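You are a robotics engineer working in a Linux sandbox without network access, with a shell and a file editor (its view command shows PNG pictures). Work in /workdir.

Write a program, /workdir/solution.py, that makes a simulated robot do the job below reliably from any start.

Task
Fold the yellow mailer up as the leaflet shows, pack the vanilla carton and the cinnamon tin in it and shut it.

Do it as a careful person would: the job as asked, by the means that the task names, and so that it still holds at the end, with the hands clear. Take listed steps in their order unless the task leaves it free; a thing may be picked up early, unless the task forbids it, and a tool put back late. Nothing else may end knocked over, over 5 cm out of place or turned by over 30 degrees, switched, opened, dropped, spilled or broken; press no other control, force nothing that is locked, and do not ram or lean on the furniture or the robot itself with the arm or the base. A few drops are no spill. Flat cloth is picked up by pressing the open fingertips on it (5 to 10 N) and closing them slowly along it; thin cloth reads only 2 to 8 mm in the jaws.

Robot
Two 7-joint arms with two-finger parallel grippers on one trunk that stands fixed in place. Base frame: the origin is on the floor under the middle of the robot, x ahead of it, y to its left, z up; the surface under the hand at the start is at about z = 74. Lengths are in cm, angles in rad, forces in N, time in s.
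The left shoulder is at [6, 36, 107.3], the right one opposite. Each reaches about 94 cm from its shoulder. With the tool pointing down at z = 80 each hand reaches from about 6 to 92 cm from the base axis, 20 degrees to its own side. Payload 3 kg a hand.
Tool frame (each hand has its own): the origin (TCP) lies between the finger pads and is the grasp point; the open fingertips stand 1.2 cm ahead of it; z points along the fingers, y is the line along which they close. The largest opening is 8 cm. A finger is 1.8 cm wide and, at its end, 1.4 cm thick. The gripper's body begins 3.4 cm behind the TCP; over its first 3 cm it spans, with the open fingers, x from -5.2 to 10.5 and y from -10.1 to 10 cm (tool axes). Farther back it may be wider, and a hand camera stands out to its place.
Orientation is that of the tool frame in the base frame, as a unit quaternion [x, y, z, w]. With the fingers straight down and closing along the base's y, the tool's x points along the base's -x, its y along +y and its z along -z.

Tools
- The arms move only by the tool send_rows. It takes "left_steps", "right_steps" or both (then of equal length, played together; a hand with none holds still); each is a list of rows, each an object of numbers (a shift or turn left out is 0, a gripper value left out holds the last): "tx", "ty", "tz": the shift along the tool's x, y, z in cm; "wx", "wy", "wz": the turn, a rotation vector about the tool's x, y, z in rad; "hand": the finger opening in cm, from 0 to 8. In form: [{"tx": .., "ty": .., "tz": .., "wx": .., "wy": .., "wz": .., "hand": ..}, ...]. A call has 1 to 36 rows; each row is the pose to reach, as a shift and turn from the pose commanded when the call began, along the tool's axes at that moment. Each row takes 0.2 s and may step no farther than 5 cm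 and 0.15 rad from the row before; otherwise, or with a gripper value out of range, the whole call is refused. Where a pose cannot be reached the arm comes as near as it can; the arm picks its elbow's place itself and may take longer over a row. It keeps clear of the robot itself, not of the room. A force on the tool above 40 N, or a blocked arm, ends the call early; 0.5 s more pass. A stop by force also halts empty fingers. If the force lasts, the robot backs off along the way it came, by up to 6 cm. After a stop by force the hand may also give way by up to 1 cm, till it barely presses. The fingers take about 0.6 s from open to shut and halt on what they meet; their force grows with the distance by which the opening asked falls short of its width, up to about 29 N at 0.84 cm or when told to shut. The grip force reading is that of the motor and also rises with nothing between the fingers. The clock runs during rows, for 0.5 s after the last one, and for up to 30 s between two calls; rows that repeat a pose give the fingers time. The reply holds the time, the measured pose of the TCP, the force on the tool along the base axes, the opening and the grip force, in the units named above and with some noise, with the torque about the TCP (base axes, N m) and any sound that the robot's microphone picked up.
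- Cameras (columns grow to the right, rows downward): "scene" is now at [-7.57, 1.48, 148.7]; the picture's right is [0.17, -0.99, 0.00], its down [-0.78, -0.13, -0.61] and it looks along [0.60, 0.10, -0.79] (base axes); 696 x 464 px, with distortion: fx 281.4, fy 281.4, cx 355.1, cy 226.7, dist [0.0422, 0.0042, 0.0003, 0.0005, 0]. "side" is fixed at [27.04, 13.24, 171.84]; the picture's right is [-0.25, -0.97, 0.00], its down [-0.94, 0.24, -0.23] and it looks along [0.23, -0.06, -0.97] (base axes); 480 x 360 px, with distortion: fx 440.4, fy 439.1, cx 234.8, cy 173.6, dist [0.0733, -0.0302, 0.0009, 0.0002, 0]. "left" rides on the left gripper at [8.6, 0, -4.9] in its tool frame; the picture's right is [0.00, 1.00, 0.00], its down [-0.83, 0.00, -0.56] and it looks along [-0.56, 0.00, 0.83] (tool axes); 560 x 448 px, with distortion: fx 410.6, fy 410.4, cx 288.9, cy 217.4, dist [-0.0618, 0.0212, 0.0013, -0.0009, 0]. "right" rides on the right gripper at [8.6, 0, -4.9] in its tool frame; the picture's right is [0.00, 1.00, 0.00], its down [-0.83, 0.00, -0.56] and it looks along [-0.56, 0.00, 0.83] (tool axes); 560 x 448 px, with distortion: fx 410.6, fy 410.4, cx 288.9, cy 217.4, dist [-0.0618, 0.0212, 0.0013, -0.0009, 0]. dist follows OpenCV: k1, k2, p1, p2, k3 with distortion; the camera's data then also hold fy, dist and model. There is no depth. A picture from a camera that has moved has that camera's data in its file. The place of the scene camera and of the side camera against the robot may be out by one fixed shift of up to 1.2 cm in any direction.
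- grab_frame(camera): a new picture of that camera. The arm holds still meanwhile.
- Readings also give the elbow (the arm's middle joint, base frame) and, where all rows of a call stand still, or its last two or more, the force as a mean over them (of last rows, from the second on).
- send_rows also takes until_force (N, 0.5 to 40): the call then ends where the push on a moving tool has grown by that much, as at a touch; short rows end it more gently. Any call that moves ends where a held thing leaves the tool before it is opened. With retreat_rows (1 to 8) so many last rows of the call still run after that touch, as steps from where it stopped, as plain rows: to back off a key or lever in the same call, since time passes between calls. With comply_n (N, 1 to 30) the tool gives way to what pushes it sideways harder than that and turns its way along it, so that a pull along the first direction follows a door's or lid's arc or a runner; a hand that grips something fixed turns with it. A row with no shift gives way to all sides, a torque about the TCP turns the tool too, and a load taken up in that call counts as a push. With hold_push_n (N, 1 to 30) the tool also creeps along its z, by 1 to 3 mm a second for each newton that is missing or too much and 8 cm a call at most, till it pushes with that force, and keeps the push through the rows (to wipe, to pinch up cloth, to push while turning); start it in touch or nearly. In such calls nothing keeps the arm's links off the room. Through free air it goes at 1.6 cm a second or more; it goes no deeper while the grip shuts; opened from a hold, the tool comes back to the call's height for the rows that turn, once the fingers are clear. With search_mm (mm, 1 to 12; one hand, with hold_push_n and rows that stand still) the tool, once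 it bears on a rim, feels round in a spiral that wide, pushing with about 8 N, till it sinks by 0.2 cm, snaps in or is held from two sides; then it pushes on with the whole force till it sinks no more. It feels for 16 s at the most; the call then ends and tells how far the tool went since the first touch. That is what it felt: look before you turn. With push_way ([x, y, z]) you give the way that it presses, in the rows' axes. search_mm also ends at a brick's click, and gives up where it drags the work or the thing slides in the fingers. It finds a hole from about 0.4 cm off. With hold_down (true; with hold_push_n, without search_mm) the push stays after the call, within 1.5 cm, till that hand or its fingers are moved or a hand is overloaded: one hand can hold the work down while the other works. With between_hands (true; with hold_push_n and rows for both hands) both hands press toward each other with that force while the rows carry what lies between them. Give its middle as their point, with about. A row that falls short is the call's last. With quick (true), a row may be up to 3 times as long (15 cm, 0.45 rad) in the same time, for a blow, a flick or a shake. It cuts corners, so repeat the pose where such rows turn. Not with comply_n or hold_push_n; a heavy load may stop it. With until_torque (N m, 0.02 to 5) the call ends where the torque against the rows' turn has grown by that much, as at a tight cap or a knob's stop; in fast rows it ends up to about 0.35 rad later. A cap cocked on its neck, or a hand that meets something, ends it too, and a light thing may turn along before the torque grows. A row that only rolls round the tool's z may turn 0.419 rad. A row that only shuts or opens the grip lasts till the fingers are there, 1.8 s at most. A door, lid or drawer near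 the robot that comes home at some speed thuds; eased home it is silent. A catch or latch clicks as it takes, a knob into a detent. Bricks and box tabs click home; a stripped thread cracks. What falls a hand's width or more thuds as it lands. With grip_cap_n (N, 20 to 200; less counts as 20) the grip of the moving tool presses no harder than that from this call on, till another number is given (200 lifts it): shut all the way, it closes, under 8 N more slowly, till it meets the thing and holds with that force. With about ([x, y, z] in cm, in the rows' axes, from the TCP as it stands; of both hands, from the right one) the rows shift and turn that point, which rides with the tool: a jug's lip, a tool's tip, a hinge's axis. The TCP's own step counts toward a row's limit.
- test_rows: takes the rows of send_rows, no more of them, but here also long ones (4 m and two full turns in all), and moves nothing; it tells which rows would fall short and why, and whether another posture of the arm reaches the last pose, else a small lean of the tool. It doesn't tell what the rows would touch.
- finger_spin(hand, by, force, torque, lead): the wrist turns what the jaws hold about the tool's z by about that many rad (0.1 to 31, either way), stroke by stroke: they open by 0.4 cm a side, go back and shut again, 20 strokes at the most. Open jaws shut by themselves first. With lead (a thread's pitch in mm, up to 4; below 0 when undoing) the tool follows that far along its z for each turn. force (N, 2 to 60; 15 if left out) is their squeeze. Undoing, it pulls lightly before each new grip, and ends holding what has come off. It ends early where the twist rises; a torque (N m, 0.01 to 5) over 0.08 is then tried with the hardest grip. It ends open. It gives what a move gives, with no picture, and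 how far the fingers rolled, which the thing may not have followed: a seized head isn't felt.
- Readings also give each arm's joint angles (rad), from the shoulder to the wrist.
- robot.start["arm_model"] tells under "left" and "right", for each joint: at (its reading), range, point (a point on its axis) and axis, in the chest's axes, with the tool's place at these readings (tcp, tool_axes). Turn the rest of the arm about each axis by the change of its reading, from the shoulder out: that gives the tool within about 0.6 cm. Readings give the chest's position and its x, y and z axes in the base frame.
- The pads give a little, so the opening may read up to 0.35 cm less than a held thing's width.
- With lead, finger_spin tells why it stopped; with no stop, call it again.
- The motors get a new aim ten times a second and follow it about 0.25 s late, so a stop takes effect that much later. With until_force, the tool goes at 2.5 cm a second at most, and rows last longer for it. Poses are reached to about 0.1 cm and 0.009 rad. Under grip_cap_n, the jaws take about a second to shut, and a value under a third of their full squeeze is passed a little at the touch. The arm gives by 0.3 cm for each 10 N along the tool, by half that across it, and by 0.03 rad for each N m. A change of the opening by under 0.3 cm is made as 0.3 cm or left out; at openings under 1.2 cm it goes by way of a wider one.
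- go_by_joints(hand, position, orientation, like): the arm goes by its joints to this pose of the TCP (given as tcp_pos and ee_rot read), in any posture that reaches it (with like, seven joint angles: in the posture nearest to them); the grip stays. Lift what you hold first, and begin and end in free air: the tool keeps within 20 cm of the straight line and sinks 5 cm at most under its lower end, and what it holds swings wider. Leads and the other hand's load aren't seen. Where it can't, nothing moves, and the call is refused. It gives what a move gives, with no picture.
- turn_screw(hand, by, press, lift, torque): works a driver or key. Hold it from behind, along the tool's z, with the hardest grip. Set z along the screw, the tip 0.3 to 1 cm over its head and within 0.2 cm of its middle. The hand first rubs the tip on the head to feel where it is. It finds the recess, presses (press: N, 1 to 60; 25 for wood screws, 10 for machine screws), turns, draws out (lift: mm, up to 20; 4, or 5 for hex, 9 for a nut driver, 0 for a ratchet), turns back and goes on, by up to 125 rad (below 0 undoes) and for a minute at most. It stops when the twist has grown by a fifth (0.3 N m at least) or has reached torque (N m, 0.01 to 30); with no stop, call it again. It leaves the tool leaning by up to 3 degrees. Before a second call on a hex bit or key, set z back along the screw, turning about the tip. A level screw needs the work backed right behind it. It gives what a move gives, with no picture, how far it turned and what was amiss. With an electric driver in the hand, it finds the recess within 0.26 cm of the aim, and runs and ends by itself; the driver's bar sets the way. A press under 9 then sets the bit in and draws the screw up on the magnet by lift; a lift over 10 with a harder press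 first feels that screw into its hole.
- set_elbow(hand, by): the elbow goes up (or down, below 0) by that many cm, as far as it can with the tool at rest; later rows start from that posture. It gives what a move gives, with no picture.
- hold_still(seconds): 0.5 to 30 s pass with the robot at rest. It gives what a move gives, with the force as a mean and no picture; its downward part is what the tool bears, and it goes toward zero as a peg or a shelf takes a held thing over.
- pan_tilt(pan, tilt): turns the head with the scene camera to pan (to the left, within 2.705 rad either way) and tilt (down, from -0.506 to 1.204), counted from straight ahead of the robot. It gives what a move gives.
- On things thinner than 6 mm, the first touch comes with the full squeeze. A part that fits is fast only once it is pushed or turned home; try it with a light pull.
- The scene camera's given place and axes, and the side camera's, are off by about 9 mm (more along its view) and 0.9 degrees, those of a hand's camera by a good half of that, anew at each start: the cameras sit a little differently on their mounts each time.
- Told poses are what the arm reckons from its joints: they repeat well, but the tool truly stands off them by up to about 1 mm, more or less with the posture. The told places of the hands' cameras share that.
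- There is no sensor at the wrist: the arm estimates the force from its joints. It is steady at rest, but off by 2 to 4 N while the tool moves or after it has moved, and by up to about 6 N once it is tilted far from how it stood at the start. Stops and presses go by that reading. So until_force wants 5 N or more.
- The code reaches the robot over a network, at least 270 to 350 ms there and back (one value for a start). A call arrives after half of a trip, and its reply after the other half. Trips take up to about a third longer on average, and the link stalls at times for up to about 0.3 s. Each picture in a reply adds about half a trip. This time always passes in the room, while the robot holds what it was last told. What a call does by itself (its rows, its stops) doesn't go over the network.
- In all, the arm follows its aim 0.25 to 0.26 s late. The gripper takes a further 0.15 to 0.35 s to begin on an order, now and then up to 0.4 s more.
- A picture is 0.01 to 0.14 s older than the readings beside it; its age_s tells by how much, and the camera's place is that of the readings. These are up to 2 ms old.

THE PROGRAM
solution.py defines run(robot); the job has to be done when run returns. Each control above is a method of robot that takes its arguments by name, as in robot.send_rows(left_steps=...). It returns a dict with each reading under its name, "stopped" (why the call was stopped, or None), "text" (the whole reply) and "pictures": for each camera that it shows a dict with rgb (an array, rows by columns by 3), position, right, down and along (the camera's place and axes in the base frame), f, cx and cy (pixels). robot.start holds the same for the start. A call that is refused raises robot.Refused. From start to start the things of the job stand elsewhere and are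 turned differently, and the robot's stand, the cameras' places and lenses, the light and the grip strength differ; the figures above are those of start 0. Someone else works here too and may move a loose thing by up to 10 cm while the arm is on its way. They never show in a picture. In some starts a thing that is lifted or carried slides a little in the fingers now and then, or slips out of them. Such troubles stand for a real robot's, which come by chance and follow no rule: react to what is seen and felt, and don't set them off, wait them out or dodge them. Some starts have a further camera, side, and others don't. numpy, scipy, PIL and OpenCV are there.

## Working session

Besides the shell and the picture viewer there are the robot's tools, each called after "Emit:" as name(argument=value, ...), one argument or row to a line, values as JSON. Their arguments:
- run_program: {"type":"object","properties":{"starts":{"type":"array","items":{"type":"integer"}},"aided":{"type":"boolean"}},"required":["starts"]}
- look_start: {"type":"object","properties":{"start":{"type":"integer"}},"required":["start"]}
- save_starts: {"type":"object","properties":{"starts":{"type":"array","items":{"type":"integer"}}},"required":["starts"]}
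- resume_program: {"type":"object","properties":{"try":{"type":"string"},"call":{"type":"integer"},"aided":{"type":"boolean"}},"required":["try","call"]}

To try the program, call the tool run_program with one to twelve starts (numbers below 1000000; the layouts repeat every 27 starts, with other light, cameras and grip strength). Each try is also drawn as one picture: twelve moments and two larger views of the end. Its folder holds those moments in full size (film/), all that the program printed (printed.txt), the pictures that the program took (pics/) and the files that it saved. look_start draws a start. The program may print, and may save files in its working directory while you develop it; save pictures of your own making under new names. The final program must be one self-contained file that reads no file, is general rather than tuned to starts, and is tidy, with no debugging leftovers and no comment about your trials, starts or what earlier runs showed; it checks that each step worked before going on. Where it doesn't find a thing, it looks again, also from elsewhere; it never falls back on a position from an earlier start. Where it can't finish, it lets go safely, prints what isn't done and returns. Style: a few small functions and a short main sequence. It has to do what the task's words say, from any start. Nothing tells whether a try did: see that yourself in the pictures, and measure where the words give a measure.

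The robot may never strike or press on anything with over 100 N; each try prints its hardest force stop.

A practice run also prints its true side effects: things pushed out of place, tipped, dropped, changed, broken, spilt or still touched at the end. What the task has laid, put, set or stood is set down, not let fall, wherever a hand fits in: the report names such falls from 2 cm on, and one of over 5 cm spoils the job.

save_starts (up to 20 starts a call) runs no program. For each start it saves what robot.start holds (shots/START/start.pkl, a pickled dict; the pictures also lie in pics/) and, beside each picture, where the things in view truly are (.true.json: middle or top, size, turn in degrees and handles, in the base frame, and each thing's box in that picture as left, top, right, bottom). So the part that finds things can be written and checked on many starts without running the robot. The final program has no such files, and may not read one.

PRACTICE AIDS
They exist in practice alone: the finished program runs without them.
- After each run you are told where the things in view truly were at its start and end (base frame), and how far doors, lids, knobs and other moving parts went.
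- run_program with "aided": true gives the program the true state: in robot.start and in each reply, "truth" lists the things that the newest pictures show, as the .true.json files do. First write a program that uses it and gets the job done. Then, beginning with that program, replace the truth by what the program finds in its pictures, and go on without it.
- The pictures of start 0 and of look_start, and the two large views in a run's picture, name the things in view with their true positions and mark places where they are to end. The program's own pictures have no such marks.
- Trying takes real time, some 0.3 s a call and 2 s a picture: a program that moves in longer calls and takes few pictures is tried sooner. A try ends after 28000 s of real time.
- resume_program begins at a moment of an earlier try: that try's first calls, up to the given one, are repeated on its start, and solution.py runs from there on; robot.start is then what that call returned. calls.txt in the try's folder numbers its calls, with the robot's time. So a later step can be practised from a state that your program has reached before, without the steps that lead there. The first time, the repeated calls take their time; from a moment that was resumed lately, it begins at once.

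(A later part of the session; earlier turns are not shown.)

```bash
cd /workdir; sed -n 1,420p solution.py
```

```text
"""Folds the yellow mailer, packs the vanilla carton and the cinnamon tin, and shuts it.

Lengths are in cm and angles in degrees. The mailer's frame has its origin on the table under the middle of the
mailer's floor, with x along the front wall and y toward the lid. "Blank" is the mailer while it lies flat.
A `side` (LEFT or RIGHT) names a hand as well as the sign of x in that frame.
"""
import re
from collections import namedtuple
from contextlib import suppress
from itertools import product, takewhile

import cv2
import numpy as np
from scipy.ndimage import minimum_filter1d
from scipy.optimize import least_squares
from scipy.spatial.transform import Rotation as Rot

# ---------------------------------------------------------------- Geometry and arm moves

LEFT, RIGHT = -1, 1
NAME = {LEFT: "left", RIGHT: "right"}
TIP, FINGER = 1.2, 1.4  # the fingertips' lead over the TCP, and their thickness
REST_POSTURE = [-1.42, 0.7, 1.48, 2.15, -0.8, 1.08, 0.47]  # joint angles in rad, with the elbow out
EDGE_POSTURE = [-0.9, 1.05, 1.85, 2.4, -1.05, 1.28, 0.05]  # for work at the table's front edge


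def sin(degrees):
    return np.sin(np.radians(degrees))


def cos(degrees):
    return np.cos(np.radians(degrees))


def unit(v):
    return np.asarray(v, float) / np.linalg.norm(v)


def turn(axis, degrees):
    return Rot.from_rotvec(unit(axis) * np.radians(degrees)).as_matrix()


def sweep(a, b, step=5.0):
    """Evenly spaced values after a, up to and including b."""
    return np.linspace(a, b, int(np.ceil(abs(b - a) / step)) + 1)[1:]


def wrap(degrees):
    return (degrees + 180) % 360 - 180


class GiveUp(Exception):
    """The job cannot go on."""


def require(condition, what):
    if not condition:
        raise GiveUp(what)


class Frame:
    """A place and a set of axes in the base frame."""

    def __init__(self, origin, axes):
        self.origin, self.axes = np.asarray(origin, float), axes

    @classmethod
    def flat(cls, x, y, z, yaw):
        return cls((x, y, z), turn((0, 0, 1), yaw))

    @property
    def yaw(self):
        return np.degrees(np.arctan2(self.axes[1, 0], self.axes[0, 0]))

    def out(self, points):
        return np.asarray(points, float) @ self.axes.T + self.origin

    def into(self, points):
        return (np.asarray(points, float) - self.origin) @ self.axes

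    def near(self, other, distance, degrees):
        return np.linalg.norm(self.origin - other.origin) < distance and abs(wrap(self.yaw - other.yaw)) < degrees

    def shifted(self, shift):
        return Frame(self.out(shift), self.axes)

    def turned(self, point, axis, degrees):
        spin = turn(axis, degrees)
        return Frame(self.out(point - spin @ point), self.axes @ spin)

    def pose(self, side, tip, along=(0, 0, -1), camera=(1, 0, 0), grip=None):
        """Tool pose from the fingertips' place, the fingers' way and the camera's side, mirrored for LEFT."""
        mirror = np.array([side, 1, 1])
        z = unit(mirror * along)
        x = unit(mirror * camera - z * (z @ (mirror * camera)))
        return self.out(mirror * tip - TIP * z), self.axes @ np.stack([x, np.cross(z, x), z], 1), grip


def rest_pose(side, camera=(0, -1, 0)):
    return Frame.flat(0, 0, 0, -90).pose(side, (40, 60, 96), camera=camera)


class Arms:
    """Moves the hands through lists of poses and keeps track of what they were last told."""

    def __init__(self, robot):
        self.robot, self.reply, self.clicks = robot, robot.start, 0
        self.level = {side: np.zeros(3) for side in NAME}  # each arm's own error, learnt by touch
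        self.aim = {side: self.pose(side) for side in NAME}

    def read(self, side, what):
        return np.array(self.reply[f"{NAME[side]}_{what}"], float)

    def pose(self, side):
        return self.read(side, "tcp_pos") - self.level[side], Rot.from_quat(self.read(side, "ee_rot")).as_matrix()

    def _dense(self, side, poses, step):
        (p0, r0), rows = self.aim[side], []
        for p, r, grip in poses:
            spin = Rot.from_matrix(r0.T @ r).as_rotvec()
            n = int(max(1, np.ceil(max(np.linalg.norm(p - p0) / step, np.linalg.norm(spin) / 0.14) - 1e-6)))
            rows += [(p0 + (p - p0) * i / n, r0 @ Rot.from_rotvec(spin * i / n).as_matrix(), grip)
                     for i in range(1, n + 1)]
            p0, r0 = p, r
        return rows

    def _row(self, side, p, r, grip):
        p0, r0 = self.aim[side]
        values = [*(r0.T @ (p - p0)), *Rot.from_matrix(r0.T @ r).as_rotvec()]
        row = dict(zip(("tx", "ty", "tz", "wx", "wy", "wz"), map(float, values)))
        return row if grip is None else dict(row, hand=float(grip))

    def _send(self, ways, options):
        steps = {NAME[side] + "_steps": [self._row(side, *row) for row in rows] for side, rows in ways.items()}
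        self.reply = self.robot.send_rows(**steps, **options)
        self.clicks += self.reply["text"].count("click")
        if self.reply["stopped"] or "out of reach" in self.reply["text"]:
            self.aim = {side: self.pose(side) for side in NAME}
        else:
            self.aim.update({side: rows[-1][:2] for side, rows in ways.items()})
        return re.search(r"stopped in row (\d+)(.*)", self.reply["text"])

    def move(self, ways, step=3.0, patience=4, **options):
        """Plays the poses of one or both hands, going on gently after a stop; tells if until_force ended them."""
        ways = {side: self._dense(side, poses, step) for side, poses in ways.items()}
        count = max(map(len, ways.values()))
        ways = {side: rows + rows[-1:] * (count - len(rows)) for side, rows in ways.items()}
        for first in range(0, count, 36):
            idle = {side: [(*self.aim[side], None)] for side in NAME if side not in ways}
            stop = self._send({side: rows[first:first + 36] for side, rows in ways.items()}, options)
            if stop and "as was asked" in stop[2]:
                return True
            if stop:
                harmless = "left the tool" in stop[2]
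                patience -= 1 if harmless or "robot's body" in stop[2] else 3
                require(patience >= 0, "a hand is blocked")
                rest = {side: rows[first + max(int(stop[1]) - 2, 0):] for side, rows in ways.items()}
                return self.move(rest | idle, 4.9 if harmless else 1.0, patience, **options)
        return False

    def shift(self, side, by, step=3.0, **options):
        p, r = self.aim[side]
        return self.move({side: [(p + by, r, None)]}, step, **options)

    def grip(self, side, opening, **options):
        self.move({side: [(*self.aim[side], opening)] * 3}, **options)
        return float(self.read(side, "gripper_width"))

    def resting(self, side):
        return np.linalg.norm(self.aim[side][0] - rest_pose(side)[0]) < 1

    def pinches(self, side):
        """Whether the jaws are shut on one layer of card."""
        return 0.15 < self.read(side, "gripper_width") < 0.42

    def touch(self, side, height):
        """Presses the fingertips lightly on a surface of known height below them, to learn the arm's error in z."""
        p, r = self.aim[side]
        self.move({side: [(np.r_[p[:2], height + TIP + 0.3], r, 0)]}, step=4)
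        self.shift(side, (0, 0, -0.52), step=0.06)
        error = self.pose(side)[0][2] - TIP - height
        if abs(error) < 0.16:
            self.level[side] += (0, 0, error)
            self.aim[side] = self.aim[side][0] - (0, 0, error), r
        self.move({side: [(p, r, None)]}, step=4)

    def swing(self, side, pose, posture):
        """Goes through free air to a pose, with the arm as near to this posture as it can be."""
        for _ in range(5):
            try:
                self.reply = self.robot.go_by_joints(
                    hand=NAME[side], position=(pose[0] + self.level[side]).tolist(),
                    orientation=Rot.from_matrix(pose[1]).as_quat().tolist(), like=posture)
                self.aim[side] = pose[:2]
                return
            except self.robot.Refused:
                self.shift(side, (0, 0, 3))
        raise GiveUp(f"the {NAME[side]} arm finds no way to its posture")

    def rest(self, *sides):
        self.move({side: [rest_pose(side)] for side in sides}, step=4.5)
        for side in sides:
            self.swing(side, rest_pose(side), REST_POSTURE)


# ---------------------------------------------------------------- Seeing

TABLE_Z, CLEAR_WIDTH = 74.0, 81.0  # the table's height, and the width of its clear part from its left end on
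CARD, ITEM_HEIGHT = 0.3, 1.7
Item = namedtuple("Item", "name size red side")  # footprint, range of redness, and the hand that packs it
CARTON = Item("vanilla carton", (3.0, 8.5), (0.04, 0.22), LEFT)
TIN = Item("cinnamon tin", (4.2, 6.2), (0.16, 1.0), RIGHT)
HALF_OUTLINE = np.array([
    (1.1, -11.27), (8.4, -11.25), (8.7, -11.05), (10.9, -10.93), (13.47, -9.5), (13.47, -5.58), (14.6, -5.53),
    (15, -5.12), (21.15, -4.85), (21.15, 4.85), (15, 5.12), (14.6, 5.53), (13.47, 5.58), (13.47, 9.5), (10.9, 10.93),
    (8.7, 11.05), (8.2, 11.5), (9.7, 12.25), (11.1, 13.5), (12.72, 15.9), (12.72, 19.3), (7.85, 21), (7.7, 21.7),
    (7.27, 21.8), (7.27, 25.1), (6.7, 26.25), (5.4, 26.98)])
OUTLINE = np.vstack([HALF_OUTLINE, HALF_OUTLINE[::-1] * (-1, 1)])  # of the blank


class View:
    """A picture, with its camera's pose corrected by `error` (a shift and a turn in the camera's axes)."""

    def __init__(self, picture, error):
        self.picture, self.error = picture, error
        self.rgb = picture["rgb"].astype(np.float32)
        self.axes = np.stack([picture["right"], picture["down"], picture["along"]], 1)

    def project(self, points):
        c = self.picture
        seen = (np.asarray(points) - c["position"]) @ self.axes @ Rot.from_rotvec(self.error[3:]).as_matrix()
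        seen = seen - self.error[:3]
        x, y = np.moveaxis(seen[..., :2] / np.maximum(seen[..., 2:], 1), -1, 0)
        k1, k2, p1, p2, k3 = c.get("dist", np.zeros(5))
        r = np.minimum(x * x + y * y, 3)
        bulge = 1 + r * (k1 + r * (k2 + r * k3))
        return np.stack([c["cx"] + c["f"] * (x * bulge + 2 * p1 * x * y + p2 * (r + 2 * x * x)),
                         c["cy"] + c.get("fy", c["f"]) * (y * bulge + 2 * p2 * x * y + p1 * (r + 2 * y * y))], -1)

    def sample(self, points):
        """Colours at a 2-d array of points; NaN outside the picture."""
        return cv2.remap(self.rgb, self.project(points).astype(np.float32), None, cv2.INTER_LINEAR,
                         borderValue=(np.nan,) * 3)

    def plan(self, frame, xs, ys):
        """The picture as a map of this frame's xy plane, indexed [x, y]."""
        return self.sample(frame.out(np.stack(np.meshgrid(xs, ys, [0.0], indexing="ij"), -1)[:, :, 0]))


def yellowness(rgb):
    r, g, b = np.moveaxis(rgb, -1, 0)
    return (2 * g - 0.7 * r - 1.3 * b) / (r + g + b + 60)


def redness(rgb):
    r, g, b = np.moveaxis(rgb, -1, 0)
    return (r - g) / (r + g + b + 60)


def darkness(rgb):
    return -0.25 * np.log(rgb[..., 1] + 20)


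def glow(rgb):
    return yellowness(rgb) - darkness(rgb)


def shade(rgb):
    """High on yellow card that is turned from the light, and lower on wood, also in a shadow."""
    return 0.25 * np.log((rgb[..., 1] + 12) / (rgb[..., 2] + 12)) + 0.5 * darkness(rgb)


def rectangle(width, length):
    return np.array([(1, -1), (1, 1), (-1, 1), (-1, -1)]) * (width / 2, length / 2)


def spun(outline, yaw):
    return outline @ turn((0, 0, 1), yaw)[:2, :2].T


def match(view, feature, outlines, middle, span, step):
    """Best fit of the outlines, keyed by yaw, within `span` of `middle`: its score (up to 1) and its frame."""
    size = int(max(np.abs(outline).max() for outline in outlines.values()) / step) + 5
    grid = step * np.arange(-size - span // step, size + span // step + 1)
    plan = feature(view.plan(Frame.flat(*middle, 0), grid, grid))
    slopes = np.nan_to_num(np.dstack(np.gradient(cv2.GaussianBlur(plan, None, 1.2))))
    slopes /= np.linalg.norm(slopes, axis=2, keepdims=True) + 0.01
    fits = []
    for yaw, outline in outlines.items():
        shape = np.zeros((2 * size + 1,) * 2, np.float32)
        cv2.fillPoly(shape, [np.int32((outline[:, ::-1] / step + size) * 16)], 1, shift=4)
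        border = np.dstack(np.gradient(cv2.GaussianBlur(shape, None, 1.2)))
        score = cv2.matchTemplate(slopes, border, cv2.TM_CCORR) / np.linalg.norm(border, axis=2).sum()
        i, j = np.unravel_index(score.argmax(), score.shape)
        fits.append((score[i, j], middle[0] + grid[i + size], middle[1] + grid[j + size], TABLE_Z, yaw))
    return max(fits)[0], Frame.flat(*max(fits)[1:])


def match_blank(view, near=None):
    """The blank's rough frame, sought on the whole table or else close to an earlier fit."""
    yaws = np.arange(0, 360, 3) if near is None else near.yaw + np.arange(-6, 7, 1.5)
    middle, span = ((55, 0), 40) if near is None else (near.origin[:2], 6)
    return match(view, yellowness, {yaw: spun(OUTLINE, yaw) for yaw in yaws}, (*middle, TABLE_Z + CARD), span, 0.5)[1]


def match_item(view, item, near):
    """Fits the item's silhouette in a close view: how well shape and colour fit, whether it bears print, its frame."""
    def contrast(rgb):
        rgb = cv2.GaussianBlur(rgb, None, 1)
        return darkness(rgb) - 3 * yellowness(rgb)
    camera = view.picture["position"]
    tops = {yaw: spun(rectangle(*item.size), yaw) for yaw in range(0, 180, 2)}
    for span in (12, 2):
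        foot = (camera - near)[:2] * ITEM_HEIGHT / (camera[2] - TABLE_Z)
        outlines = {yaw: cv2.convexHull(np.float32([*top, *(top + foot)]))[:, 0] for yaw, top in tops.items()}
        score, frame = match(view, contrast, outlines, (*near[:2], TABLE_Z + ITEM_HEIGHT), span, 0.05 + span / 80)
        near = frame.origin
    top = view.plan(frame.shifted((0, 0, ITEM_HEIGHT)), *(np.arange(-0.4 * s, 0.4 * s, 0.06) for s in item.size))
    red, dark = np.percentile(redness(np.nan_to_num(top)), 75), darkness(np.nan_to_num(top))
    lettering = np.median((cv2.GaussianBlur(dark, None, 1) - cv2.GaussianBlur(dark, None, 4)).std(0))
    return score * ((red > 0.26) == (item is TIN)), lettering > 0.012, frame


def search_item(view, item, low, high):
    """Dark patches of the item's size and colour that have a lighter ground on all sides, the best first."""
    step, found = 0.25, []
    middle, span = (low + high) / 2, np.linalg.norm(high - low) / 2 + 8
    grid = np.arange(-span, span, step)
    wide, long = (int(length / step) | 1 for length in item.size)
    for yaw in range(0, 180, 10):
        frame = Frame.flat(*middle, TABLE_Z + ITEM_HEIGHT / 2, yaw)
        plan = np.nan_to_num(view.plan(frame, grid, grid))
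        dark = cv2.morphologyEx(darkness(plan), cv2.MORPH_CLOSE, np.ones((5, 5)))
        sides = [np.roll(cv2.blur(dark, box), way * (length // 2 + 7), axis)
                 for axis, box, length in ((0, (long, 4), wide), (1, (4, wide), long)) for way in (-1, 1)]
        score = cv2.blur(dark, (long, wide)) - 0.7 * np.max(sides, 0) - 0.3 * np.mean(sides, 0)
        red = redness(cv2.blur(plan, (long - 4, wide - 4)))
        grain = cv2.blur(np.abs(darkness(plan) - dark), (long - 4, wide - 4))
        score += np.minimum(grain, score.clip(0))
        score *= (red > item.red[0]) & (red < item.red[1])
        for i, j in np.argwhere((score == cv2.dilate(score, np.ones((15, 15)))) & (score > 0.02)):
            x, y, _ = frame.out((grid[i], grid[j], 0))
            if low[0] < x < high[0] and low[1] < y < high[1]:
                found.append((score[i, j], x, y, TABLE_Z))
    places = []
    for _, *place in sorted(found, reverse=True):
        if all(np.linalg.norm(other - place) > 5 for other in places):
            places.append(np.array(place))
    return places


def border(feature, corners, z, closed=False):
    """A model edge: points along a line at height z, normals to its right, and the feature that falls that way."""
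    corners = np.array([*corners, *corners[:closed]], float)
    points, normals = [], []
    for a, b in zip(corners, corners[1:]):
        for t in np.arange(0.5, np.linalg.norm(b - a) - 0.3, 0.7):
            points.append([*(a + t * unit(b - a)), z])
            normals.append([unit(b - a)[1], -unit(b - a)[0], 0])
    return np.array(points), np.array(normals), feature


BLANK_RIM = border(yellowness, OUTLINE, CARD, closed=True)
BOX_EDGES = (border(shade, [(-8.5, -5.35), (8.5, -5.35)], 0), border(shade, [(8, -5.35), (-8, -5.35)], 6.04),
             border(yellowness, [(8.97, -5), (8.97, 5)], 6.1), border(yellowness, [(-8.97, 5), (-8.97, -5)], 6.1))
LID_HINGE = border(glow, [(7.5, 5.54), (-7.5, 5.54)], 6.1)


def find_edges(view, frame, model, reach):
    """Looks along the model's normals for the steepest fall of its feature.

    Returns the model points that have one, and for each a line in the picture (normal and offset)."""
    points, normals = frame.out(model[0]), model[1] @ frame.axes.T
    start = view.project(points)
    pixel = 0.1 / np.linalg.norm(view.project(points + 0.1 * normals) - start, axis=1).clip(0.05)
    count = int(reach / np.median(pixel) * 2) + 5
    offsets = np.arange(-count, count + 1) * pixel[:, None] / 2
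    profile = model[2](view.sample(points[:, None] + offsets[..., None] * normals[:, None]))
    weights = np.array([1, 2, 3, 2, 0, -2, -3, -2, -1]) / 8
    fall = np.nan_to_num(sum(profile[:, k:k - 8 or None] * weight for k, weight in enumerate(weights)))
    best = fall[:, 1:-1].argmax(1) + 1
    before, peak, after = (fall[np.arange(len(fall)), best + k] for k in (-1, 0, 1))
    offset = (best + 4 - count + (after - before) / (2 * (2 * peak - before - after) + 1e-9)) * pixel / 2
    found = points + offset.clip(-2 * reach, 2 * reach)[:, None] * normals
    good = (peak > 0.025) & (peak >= before) & (peak >= after)
    way = view.project(found + 0.1 * np.cross(frame.axes[:, 2], normals)) - view.project(found)
    across = way[:, ::-1] * (1, -1) / np.linalg.norm(way, axis=1, keepdims=True).clip(1e-9)
    return model[0][good], across[good], (across * view.project(found)).sum(1)[good]


def misfit(view, frame, edges):
    points, across, offset = edges
    return (view.project(frame.out(points)) * across).sum(1) - offset


def calibrate(views, errors, near):
    """Fits the cameras' mounting errors to several views of the flat blank, and tells the share of edges that fit."""
    frames = [match_blank(view, near) for view in views]
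    spread = np.repeat([0.6, 0.012], 3)
    values = np.r_[frames[-1].origin[:2], frames[-1].yaw, np.zeros(6 * len(errors))]

    def residuals(v):
        for error, new in zip(errors, v[3:].reshape(-1, 6)):
            error[:] = new * spread
        frame = Frame.flat(v[0], v[1], TABLE_Z, v[2])
        return np.concatenate([misfit(view, frame, e) for view, e in zip(views, edges)] + [v[3:] * 0.5])
    for reach, slack in ((1.2, 5.0), (0.7, 1.0), (0.4, 0.5)):
        edges = [find_edges(view, frame, BLANK_RIM, reach) for view, frame in zip(views, frames)]
        values = least_squares(residuals, values, loss="soft_l1" if slack > 1 else "cauchy", f_scale=slack).x
        frames = [Frame.flat(values[0], values[1], TABLE_Z, values[2])] * len(views)
    return np.mean(np.abs(residuals(values)) < 1)


def refine(view, frame, *models):
    """Slides and turns a frame on the table until the models' edges lie on the picture's; also gives their share."""
    for reach in (1.2, 0.6, 0.4):
        edges = [np.concatenate(part) for part in zip(*(find_edges(view, frame, model, reach) for model in models))]
        if len(edges[0]) < 8:
            return frame, 0.0
        fit = least_squares(lambda v: misfit(view, Frame.flat(*v[:2], TABLE_Z, v[2]), edges),
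```

```bash
cd /workdir; sed -n 420,860p solution.py
```

```text
        fit = least_squares(lambda v: misfit(view, Frame.flat(*v[:2], TABLE_Z, v[2]), edges),
                            [*frame.origin[:2], frame.yaw], loss="soft_l1" if reach > 1 else "cauchy")
        frame = Frame.flat(*fit.x[:2], TABLE_Z, fit.x[2])
    return frame, np.sum(np.abs(fit.fun) < 1) / sum(len(model[0]) for model in models)


def match_box(view, near):
    """The folded box, sought within 12 cm and 45 degrees of where it was left; also gives the share of edges seen."""
    places = near.origin + [(x, y, 0) for x, y in product(np.arange(-12, 12.1, 0.5), repeat=2)]
    fits = []
    for yaw in near.yaw + np.arange(-45, 46, 5):
        axes, score = turn((0, 0, 1), yaw), 0
        for points, normals, feature in BOX_EDGES:
            inside, outside = (feature(view.sample(places[:, None] + (points + way * normals)[::2] @ axes.T))
                               for way in (-0.5, 0.5))
            score += np.nan_to_num(inside - outside).clip(-0.06, 0.06).mean(1)
        fits.append((score.max(), *places[score.argmax()], yaw))
    return refine(view, Frame.flat(*max(fits)[1:]), *BOX_EDGES)


def looks_shut(view, near):
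    """Only a shut lid lies bright from the front wall's top to its hinge."""
    box = refine(view, near, *BOX_EDGES, LID_HINGE)[0]
    shares = [np.sum(np.abs(misfit(view, box, find_edges(view, box, model, 0.5))) < 1.5) / len(model[0])
              for model in (BOX_EDGES[1], LID_HINGE)]
    light = view.plan(box.shifted((0, 0, 6.1)), np.arange(-6, 6.1, 0.25), np.arange(-4, 4.1, 0.25))[..., 1]
    return box.near(near, 1.5, 5) and min(shares) > 0.4 and np.percentile(light, 10) > 0.3 * np.median(light)


def seen_inside(view, box, item):
    """Whether something that is not yellow covers part of the item's half of the box's floor."""
    xs = np.arange(-6.5, 6.6, 0.25)
    floor = yellowness(view.plan(box.shifted((0, 0, 2)), item.side * xs, np.arange(-1.2, 1.3, 0.25)))
    return np.mean(floor[xs >= 0] < 0.55 * np.percentile(floor, 90)) > 0.15


class Table:
    """The clear part of the table: its front edge, its two sides, and how far back it reaches at each y."""

    def __init__(self, view):
        xs, self.ys = np.arange(18, 105, 0.25), np.arange(-70, 75, 0.25)
        plan = np.nan_to_num(view.plan(Frame.flat(0, 0, TABLE_Z, 0), xs, self.ys))
        ahead = np.abs(self.ys + 5) < 25
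        light = np.median(np.log(plan[xs < 60][:, ahead].sum(2) + 60), 1)
        self.front = xs[np.argmax(light[4:] - light[:-4]) + 2]
        warmth = (plan[..., 0] - plan[..., 2]) / (plan.sum(2) + 60)
        warmth /= np.median(warmth[(xs > self.front + 20) & (xs < self.front + 38)][:, ahead])
        across = np.percentile(warmth[(xs > self.front + 2) & (xs < self.front + 35)], 85, 0)
        self.left = self.ys[np.argmax((across < 0.3) & (self.ys > 0))]
        self.right = self.left - CLEAR_WIDTH
        pale = (warmth < 0.6) & (xs > self.front + 35)[:, None] & (self.ys > self.right) & (self.ys < self.left - 2)
        taken = np.uint8(np.ones_like(pale) * (xs > self.front + 52)[:, None])
        for patch in cv2.findContours(np.uint8(pale), cv2.RETR_EXTERNAL, cv2.CHAIN_APPROX_SIMPLE)[0]:
            if cv2.contourArea(cv2.convexHull(patch)) > 1500:
                cv2.fillPoly(taken, [cv2.convexHull(patch)], 1)
        self.backs = minimum_filter1d(xs[np.argmax(taken, 0)] - 1, 17)

    def back(self, y):
        return np.interp(np.minimum(y, self.left - 5), self.ys, self.backs)


class Eyes:
    """Takes pictures, and keeps each camera's mounting error and where the items were last seen."""

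    def __init__(self, robot):
        self.robot, self.seen = robot, {}
        self.errors = {camera: np.zeros(6) for camera in ("scene", "left", "right")}

    def look(self, camera="scene"):
        camera = NAME.get(camera, camera)
        return View(self.robot.grab_frame(camera=camera)["pictures"][camera], self.errors[camera])


# ---------------------------------------------------------------- Folding

HALF_DEPTH, HALF_WIDTH, HEIGHT, LID_LENGTH = 5.4, 8.83, 5.9, 10.46  # the panels, from crease to crease
EAR_X, WING_X, MID = 8.49, 7.69, 0.14  # the creases of the ears and of the lid's wings; half the card's thickness
HOLD_X, HOLD_R = 6.0, 3.3  # the usual pinch on the front wall: along it, and from its crease


def wall_pose(box, side, angle=90.0, floor=0.0, r=HOLD_R, grip=None, x=HOLD_X, lean=0):
    """Pinch of the front wall, standing at `angle` to the table while the floor is raised about its back crease."""
    out = np.array([0, -cos(angle), sin(angle)])
    crease = np.array([x, HALF_DEPTH - 2 * HALF_DEPTH * cos(floor), MID + 2 * HALF_DEPTH * sin(floor)])
    return box.pose(side, crease + r * out, -cos(lean) * out - (sin(lean), 0, 0), (1, 0, 0), grip)


def flank_pose(box, side, tip, pitch, opening):
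    """The fingers point at the box from its side, pitched down by this much, and close along its y."""
    return box.pose(side, tip, (-cos(pitch), 0, -sin(pitch)), (0, 0, 1), opening)


def side_pose(box, side, y=-8.0, z=14.0, grip=6):
    """Beside the box and clear of all its flaps."""
    return flank_pose(box, side, (24, y, z), 25, grip)


def pin_pose(box, y, z):
    return box.pose(RIGHT, (10.2, y, z), camera=(0, 1, 0), grip=8)


def pin(arms, box, y, depth):
    """The right hand's open fingertips hold the blank down, the harder the deeper they are sent."""
    arms.move({RIGHT: [pin_pose(box, y, 9), pin_pose(box, y, 0.7)]})
    arms.move({RIGHT: [pin_pose(box, y, CARD - depth)]}, step=0.12)


def take_front_wall(arms, eyes, box):
    """The lower finger lifts the front wall, which overhangs the table, until the jaws can shut on it."""
    pitch = 60
    along, across = np.array([0, cos(pitch), -sin(pitch)]), np.array([0, sin(pitch), cos(pitch)])

    def lifting(angle, depth, gap, opening):
        rim = np.array([HOLD_X, -HALF_DEPTH - HEIGHT * cos(angle), MID + HEIGHT * sin(angle)])
        return box.pose(LEFT, rim + depth * along + (opening / 2 - gap) * across, along, (1, 0, 0), opening)
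    p, r, _ = ready = lifting(0, -2.5, 0.7, 8)
    way_in = [wall_pose(box.shifted((8, 0, 16)), LEFT), (p + box.axes @ (8, 0, 0), r, 8), ready]
    arms.swing(LEFT, way_in[0], EDGE_POSTURE)
    arms.move({LEFT: way_in[1:]})
    arms.move({RIGHT: [rest_pose(RIGHT, (1, 0, 0)), pin_pose(box, -2, 16)]})
    pin(arms, box, -2, 0.75)
    if still_there(eyes, box):
        arms.move({LEFT: [lifting(0, 0, 0.7, 8), lifting(0, 2.8, 0.5, 8)]}, step=1.5)
        arms.move({LEFT: [lifting(a, 2.3, np.interp(a, (0, 40), (-0.1, 0.1)), 8 - a / 10)
                          for a in sweep(0, pitch, 4)]})
        arms.move({LEFT: [lifting(pitch, HEIGHT - HOLD_R, 0.1, 2), wall_pose(box, LEFT, pitch, grip=0)]})
        arms.grip(LEFT, 0)
    if arms.pinches(LEFT):
        arms.move({RIGHT: [pin_pose(box, -2, 9)]})
        pin(arms, box, 24, 0.4)
        arms.move({LEFT: [wall_pose(box, LEFT, a) for a in sweep(pitch, 90)]})
        return True
    arms.grip(LEFT, 8)
    arms.move({LEFT: [lifting(pitch, -3, 4, 8)]}, step=1.5)
    arms.move({RIGHT: [pin_pose(box, -2, 16), rest_pose(RIGHT, (1, 0, 0))]})
    arms.move({LEFT: way_in[:1]})
    arms.rest(LEFT, RIGHT)
    return False


def roll_back_wall(arms, box, place):
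    """Rolls the floor over the pinned lid, which folds the back crease, and sets the mailer down at `place`."""
    def way(floors):
        return [wall_pose(box, LEFT, np.interp(f, (0, 60, 110, 150), (90, 100, 112, 128)), f) for f in floors]
    arms.move({LEFT: way(sweep(0, 100))})
    arms.move({LEFT: way(sweep(100, 143))})
    arms.move({LEFT: way(sweep(143, 90))})
    arms.move({RIGHT: [pin_pose(box, 24, 6), box.pose(RIGHT, (33, 22, 20), camera=(1, 1, 0)),
                       rest_pose(RIGHT, (1, -1, 0))]})
    arms.rest(RIGHT)
    arms.move({LEFT: [wall_pose(box.shifted((0, 0, 2)), LEFT, 100, 90),
                      wall_pose(place.shifted((0, 0, 3)), LEFT, 45, 55)]})
    arms.move({LEFT: [wall_pose(place, LEFT, np.interp(f, (0, 45), (80, 45)), f) for f in sweep(50, 0)] +
                     [wall_pose(place, LEFT, a) for a in sweep(80, 90)]})
    require(arms.pinches(LEFT), "the mailer slipped while its back wall was folded")


def fold_ear(arms, box, side, back):
    """Sweeps an ear round its crease with a finger from the side, until it lies almost flat on its wall."""
    way, opening, behind, end = (-1, 0, -5.6, -0.6) if back else (1, 6, -3.0, 1.1)

    def finger(u, v, z=4.0):
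        middle = v + 1.4 if back else v - opening / 2
        return flank_pose(box, side, (EAR_X + u, way * (middle - HALF_DEPTH), z), 19, opening)
    arms.move({side: [finger(9, behind, 9), finger(7, behind), finger(3.2, behind)]})
    arms.move({side: [finger(3.0, -2), finger(1.5, 1.3 if back else 2)]}, step=1)
    arms.move({side: [finger(-3.0, 1.3 if back else 2), finger(-3.2, end)]}, step=1)
    arms.move({side: [finger(-3.0, 1.5), finger(2, 1.5), finger(7, 1.5)]}, step=1)


def fold_ears(arms, box, side, *ears):
    arms.move({side: [side_pose(box, side)]})
    for ear in ears:
        fold_ear(arms, box, side, back=ear == "back")
    arms.move({side: [side_pose(box, side, 0)]})
    arms.rest(side)


def hand_over(arms, box, side, hold):
    """The hand of this side takes the front wall, and the other lets go."""
    over = dict(hold, r=9)
    arms.move({side: [wall_pose(box.shifted((10 * side, -3, 8)), side, grip=3, **over),
                      wall_pose(box, side, **over), wall_pose(box, side, **hold)]}, step=2)
    arms.grip(side, 0)
    require(arms.pinches(side), "the front wall could not be handed over")
    arms.grip(-side, 3)
    p, r = arms.aim[-side]
    arms.move({-side: [(p + (0, 0, 6), r, None), (p + box.axes @ (-10 * side, -3, 14), r, None)]})
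    arms.rest(-side)


def tip_outer_wall(arms, box, side, hold):
    """Rolls the box onto this side's outer wall and back, which leaves that wall raised."""
    crease = np.array([side * HALF_WIDTH, 0, MID])
    for angles in (sweep(0, 55, 2.5), sweep(55, 0, 2.5)):
        arms.move({-side: [wall_pose(box.turned(crease, (0, side, 0), a), -side, **hold) for a in angles]})
    require(arms.pinches(-side), "the mailer slipped while it was tipped")


def raise_outer_wall(arms, box, side):
    """Closed fingers go under the tipped side wall and push it up, which leaves it standing at a slant."""
    def finger(r, angle, pitch=35):
        return flank_pose(box, side, (HALF_WIDTH + r * cos(angle), -1, 0.5 + r * sin(angle)), pitch, 0)
    way = [finger(np.interp(a, (5, 40, 65, 85), (11, 9.5, 8, 5)), a, np.interp(a, (65, 85), (35, 20)))
           for a in sweep(0, 85)]
    arms.move({side: [side_pose(box, side, -1, grip=0), finger(16, 12), finger(14.5, 4)]}, step=2)
    arms.move({side: way})
    arms.move({side: [finger(9, 35, 20), finger(16, 25), side_pose(box, side, -1, 16, 0)]})


def roll_inner_wall(arms, box, side):
    """One finger keeps the outer wall upright while the other rolls the inner wall over and down.

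    The jaws shut as they rise, so that the wall's two tabs slide along the floor; the palm then presses them home."""
    clicks = arms.clicks

    def clamp(x, z, tilt, opening):
        middle = (x - opening / 2 * cos(tilt), -0.6, z + opening / 2 * sin(tilt))
        return box.pose(side, middle, (-sin(tilt), 0, -cos(tilt)), (0, -1, 0), opening)

    def jaws(z, opening):
        return *clamp(9.2, z, 0, 1.5)[:2], opening
    arms.move({side: [clamp(28, 14, 50, 0), clamp(24, 6, 50, 0), clamp(19, 5.5, 50, 0)]})
    arms.move({side: [clamp(14.5, 5.0, 52, 6), clamp(9.2, 5.0, 52, 6)]}, step=1)
    arms.move({side: [clamp(9.1, 4.8, t, np.interp(t, (20, 52), (4.5, 6))) for t in sweep(52, 20)]})
    arms.move({side: [clamp(9.1, 2.6, 0, 4.3)]}, step=1)
    arms.move({side: [clamp(9.35, 2.9, -10, 4.3)] + [clamp(9.35, 2.7, -10, w) for w in sweep(4.3, 1.9, 0.3)]})
    for squeeze in (0.8, 0.7, 0.6, 0.7, 0.5, 0.3):
        arms.move({side: [jaws(2.4, 1.9)] * 3}, step=0.5)
        arms.move({side: [jaws(3.3, squeeze)] * 2}, step=0.1)
        if arms.read(side, "gripper_width") < 1.04:
            arms.move({side: [jaws(1.0, None)] * 2}, step=0.15)
        if arms.clicks >= clicks + 2:
            break
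    arms.grip(side, 3)
    arms.move({side: [clamp(10.25, 1.8, -4, 3), clamp(10.25, 1.0, -4, 3)]}, step=0.3)
    arms.move({side: [clamp(10.25, 2.5, -4, 3), clamp(10, 9, 0, 3), clamp(20, 16, 0, 3)]})
    arms.rest(side)
    require(arms.clicks >= clicks + 2, f"the tabs of the {NAME[side]} wall did not click into their slots")


def trap_back_wall(arms, box, side, hold):
    """This side's hand pushes the back wall upright, and the holder's body comes down on the far back ear."""
    def finger(x, y, z=4.7):
        return flank_pose(box, side, (x, y + 4 + FINGER, z), 19, 8)

    def holder(angle):
        return wall_pose(box.shifted((0, 0, np.interp(angle, (90, 93.3), (0, -0.4)))), -side, **dict(hold, angle=angle))
    arms.move({side: [side_pose(box, side, 8, grip=8), finger(18, 10, 9), finger(12, 10), finger(7.3, 10)]})
    arms.move({side: [finger(7.3, HALF_DEPTH + MID + 0.2)]}, step=0.7)
    arms.move({-side: [holder(a) for a in sweep(hold["angle"], 93.3, 1)]})
    arms.move({side: [finger(7.3, 8), finger(14, 8), finger(20, 8, 10), side_pose(box, side, 0, 16)]})


def crease_wing(arms, box, side):
    """A finger sweeps the lid's wing round, and the jaws press it flat on the lid."""
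    def finger(u, v, opening=7.0):
        return flank_pose(box, side, (WING_X + u, HALF_DEPTH - v + opening / 2, 11.5), 10, opening)
    arms.move({side: [side_pose(box, side, 8, 16), finger(8, -3.2), finger(3.6, -3.2)]})
    arms.move({side: [finger(3.4, -2), finger(1.5, 2), finger(-3.0, 2.2), finger(-3.2, 2.0, 2.3)]}, step=1)
    arms.move({side: [finger(-3.2, w - 0.2, w) for w in sweep(2.3, 0.6, 0.3)] + [finger(-3.2, 0.1, 0)] * 4})
    folded = 0.5 < arms.read(side, "gripper_width") < 1.1
    arms.move({side: [finger(-3.2, 2.2, 3.2)] * 3 + [finger(2, 2.2, 3.2), finger(8, 2.2, 3.2)]}, step=1)
    arms.rest(side)
    require(folded, f"the lid's {NAME[side]} wing was not folded")


def take_hold(arms, box, side, hold):
    """The open jaws come down astride the front wall, clear of the lid and of what is packed, and pinch it."""
    near, over = box.shifted((0, -2.8, 0)), dict(hold, r=7)
    way_in = (18 * side, 0, 10), (8 * side, -5.6, 6), (0, -5.6, 1)
    arms.move({side: [wall_pose(box.shifted(shift), side, grip=8, **over) for shift in way_in] +
                     [wall_pose(near, side, **over), wall_pose(near, side, **hold)]}, step=2)
    arms.move({side: [wall_pose(box, side, **hold)]}, step=1)
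    arms.grip(side, 1.3)
    arms.grip(side, 0)
    require(arms.pinches(side), "the front wall could not be gripped")


def let_go(arms, box, side):
    """Opens the pinch and draws the hand out toward the robot."""
    arms.grip(side, 2)
    arms.grip(side, 8)
    p, r = arms.aim[side]
    arms.move({side: [(p + box.axes @ (0, -2.8, 0) - back * r[:, 2], r, 8) for back in (0, 4)]}, step=0.7)
    p, r = arms.aim[side]
    way_out = (0, -2.8, 1), (8 * side, -2.8, 6), (18 * side, 3, 10)
    arms.move({side: [(p + box.axes @ shift, r, None) for shift in way_out]})
    arms.rest(side)


def lid_point(lid, tuck=0.0, along=0.0, out=MID):
    """A point beyond the tuck's crease, with the lid leaning forward and the tuck folded by these angles."""
    legs = (LID_LENGTH, lid), (along, lid + tuck), (out, lid + tuck - 90)
    return (0, HALF_DEPTH, MID + HEIGHT) + sum(length * np.array([0, -sin(a), cos(a)]) for length, a in legs)


def astride(box, side, front, tilt, opening, x=0.0):
    """Jaws across the lid, given by the inner edge of the front fingertip."""
    middle = np.array(front) + (x, opening / 2 * cos(tilt), opening / 2 * sin(tilt))
    return box.pose(side, middle, (0, sin(tilt), -cos(tilt)), (1, 0, 0), opening)


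def on_tuck(box, side, lid, tuck, r, tilt, opening, x=0.0):
    """The front fingertip lies against the outside of the tuck flap, r from its crease."""
    middle = lid_point(lid, tuck, r, MID + FINGER / 2 * abs(cos(lid + tuck - tilt)))
    return astride(box, side, middle + FINGER / 2 * np.array([0, cos(tilt), sin(tilt)]), tilt, opening, x)


def crease_tuck(arms, box, side):
    """A finger sweeps the tuck flap forward while the lid leans on the other hand."""
    def finger(lid, tuck, r=None):
        return on_tuck(box, side, lid, tuck, r or np.interp(tuck, (0, 70), (2.8, 3.6)), -25, 6, 3)
    over = astride(box, side, (0, 8, 28), -10, 4, 16)
    arms.move({side: [over, finger(-8, 0, 9), finger(-8, 0)]})
    arms.move({side: [finger(a, 0) for a in sweep(-8, 10, 3)] + [finger(10, t) for t in sweep(0, 100, 7)]})
    arms.move({side: [finger(t / 10, t) for t in sweep(100, 40, 12)] + [finger(0, 0, 9), over]})
    arms.rest(side)


def press_pose(box, side, lift):
    """Both fingertips on top of a side wall, clear of the lid's way."""
    return flank_pose(box, side, (8.1, -1, 7.12 + lift), 10, 6)


def hold_down(arms, box, side):
    arms.move({side: [side_pose(box, side, 0), press_pose(box.shifted((3 * side, 0, 0)), side, 1.5),
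                      press_pose(box, side, 0.4)]})
    arms.move({side: [press_pose(box, side, -0.7)]}, step=0.1)


def lid_push(box, side, lid, opening=7.5):
    """The back fingertip lies on the middle of the lid, with the front one clear of the box."""
    back = lid_point(lid, 0, -5.0)
    return astride(box, side, back - opening * np.array([0, cos(16), sin(16)]), 16, opening)


def insert_tuck(arms, box, side):
    """One finger keeps the tuck folded while the other brings the lid down, until the tuck is behind the front wall."""
    folded = 114

    def finger(tuck, r=3.7):
        return on_tuck(box, side, np.interp(tuck, (40, folded), (0, 15)), tuck, r, -20, 4.2)

    def clamp(lid):
        front, back = lid_point(lid, folded, 3.5), lid_point(lid, 0, -np.interp(lid, (15, 55), (3.7, 5.0)))
        _, y, z = back - front
        return astride(box, side, front, np.degrees(np.arctan2(z, y)), np.hypot(y, z))
    arms.move({side: [astride(box, side, (0, 6, 28), -10, 4.5, 16), finger(10, 9), finger(20)]})
    arms.move({side: [finger(t) for t in sweep(20, folded, 6)]})
    arms.move({side: [clamp(a) for a in sweep(15, 40, 3)]})
    arms.move({side: [clamp(a) for a in sweep(40, 56, 3)]})
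    arms.move({side: [clamp(a) for a in sweep(56, 67, 2)]})
    arms.move({side: [lid_push(box, side, 67, w) for w in sweep(5.2, 7.5, 0.3)]})


def shut_lid(arms, box, side):
    """Starts the tuck behind the front wall while the other hand holds the box down, then pushes the lid home."""
    hold_down(arms, box, -side)
    insert_tuck(arms, box, side)
    arms.move({-side: [press_pose(box, -side, 1), side_pose(box, -side, 0)]}, step=1.5)
    arms.move({side: [lid_push(box, side, a) for a in sweep(67, 95, 2)]})
    arms.shift(side, (0, 0, 8))


# ---------------------------------------------------------------- Finding things and making room

SHOULDER = np.array([6, 36])  # the left one
GRIP_HEIGHT = 0.75  # of the fingertips over an item's foot
HUB = np.array([0, 4.2, 0])  # the blank takes least room when it is turned about this point
HAND_CORNERS = np.array([(x, y * s, z) for s in (-1, 1) for x, y, z in (  # of the gripper's body, in the tool frame
    (2.8, 10.2, -6), (-2.8, 10.2, -6), (10.9, 1.8, -7), (9.3, 1.8, -4.7), (-5.2, 1.8, -4.8), (0, 5.4, 1.2))])
CORNERS = {"front": (13.47, -5.55), "rear": (13.47, 5.55), "wing": (7.27, 21.72)}  # hollows in the blank's outline


def clearance(table, pose):
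    """How far a hand stays from the things behind and to the right of the table's clear part."""
    x, y, z = (HAND_CORNERS @ pose[1].T + pose[0]).T
    return min((y - table.right).min(), (table.back(y) + (z - TABLE_Z) / 4 - x).min())


def outward(side, pose):
    """How far the hand's camera is turned from facing the robot toward the hand's own side."""
    return np.degrees(np.arctan2(-side * pose[1][1, 0], -pose[1][0, 0]))


def cramped(side, pose):
    """Whether the hand is so near its own shoulder that the elbow is folded almost to its stop."""
    return np.linalg.norm(pose[0][:2] - SHOULDER * (1, -side)) < 32.4


def lane(table):
    """The y at which the blank has room on both sides."""
    return np.clip(0, table.left - 48, table.left - 27)


def look_pose(side, target, azimuth, distance):
    """The hand's camera looks at the target from the robot's side, or from `azimuth` farther outward."""
    way = np.array([sin(azimuth), -cos(azimuth), 0])
    tip = way * (0.56 * distance - 8.6) + (0, 0, 0.83 * distance - 6.1)
    return Frame.flat(*target[:2], TABLE_Z, -90).pose(side, tip, camera=way, grip=8)


def look_from(arms, eyes, side, *where):
    arms.move({side: [look_pose(side, *where)]}, step=4.5)
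    return eyes.look(side)


def survey(arms, eyes):
    """Looks at the blank from several places to learn how the cameras sit, and measures the table."""
    for _ in range(3):
        views = [eyes.look()]
        rough = match_blank(views[0])
        middle = np.minimum(rough.out(HUB), (60, 20, TABLE_Z))
        for side in NAME:
            for across, azimuth, distance in ((6, 0, 45), (-6, 0, 32), (-2, 120, 40)):
                views.append(look_from(arms, eyes, side, middle + (0, across * side, 0), azimuth, distance))
            arms.move({side: [Frame.flat(*rough.origin, -90).pose(side, (0, 0, 12), grip=0)]}, step=4.5)
            arms.touch(side, TABLE_Z + CARD)
            arms.rest(side)
        quality = calibrate(views, list(eyes.errors.values()), rough)
        if quality > 0.5:
            return Table(views[0])
    raise GiveUp("the mailer was not found")


def views_of(arms, eyes, place):
    """The head's view, and for as long as more are wanted, views of this place from the hands that are free."""
    yield eyes.look()
    for side in filter(arms.resting, NAME):
        view = look_from(arms, eyes, side, place, 0, 48)
        arms.rest(side)
        yield view
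    yield eyes.look()


def find_blank(arms, eyes, table):
    for view in views_of(arms, eyes, (table.front + 16, lane(table))):
        blank, share = refine(view, match_blank(view), BLANK_RIM)
        if share > 0.4:
            return blank
```

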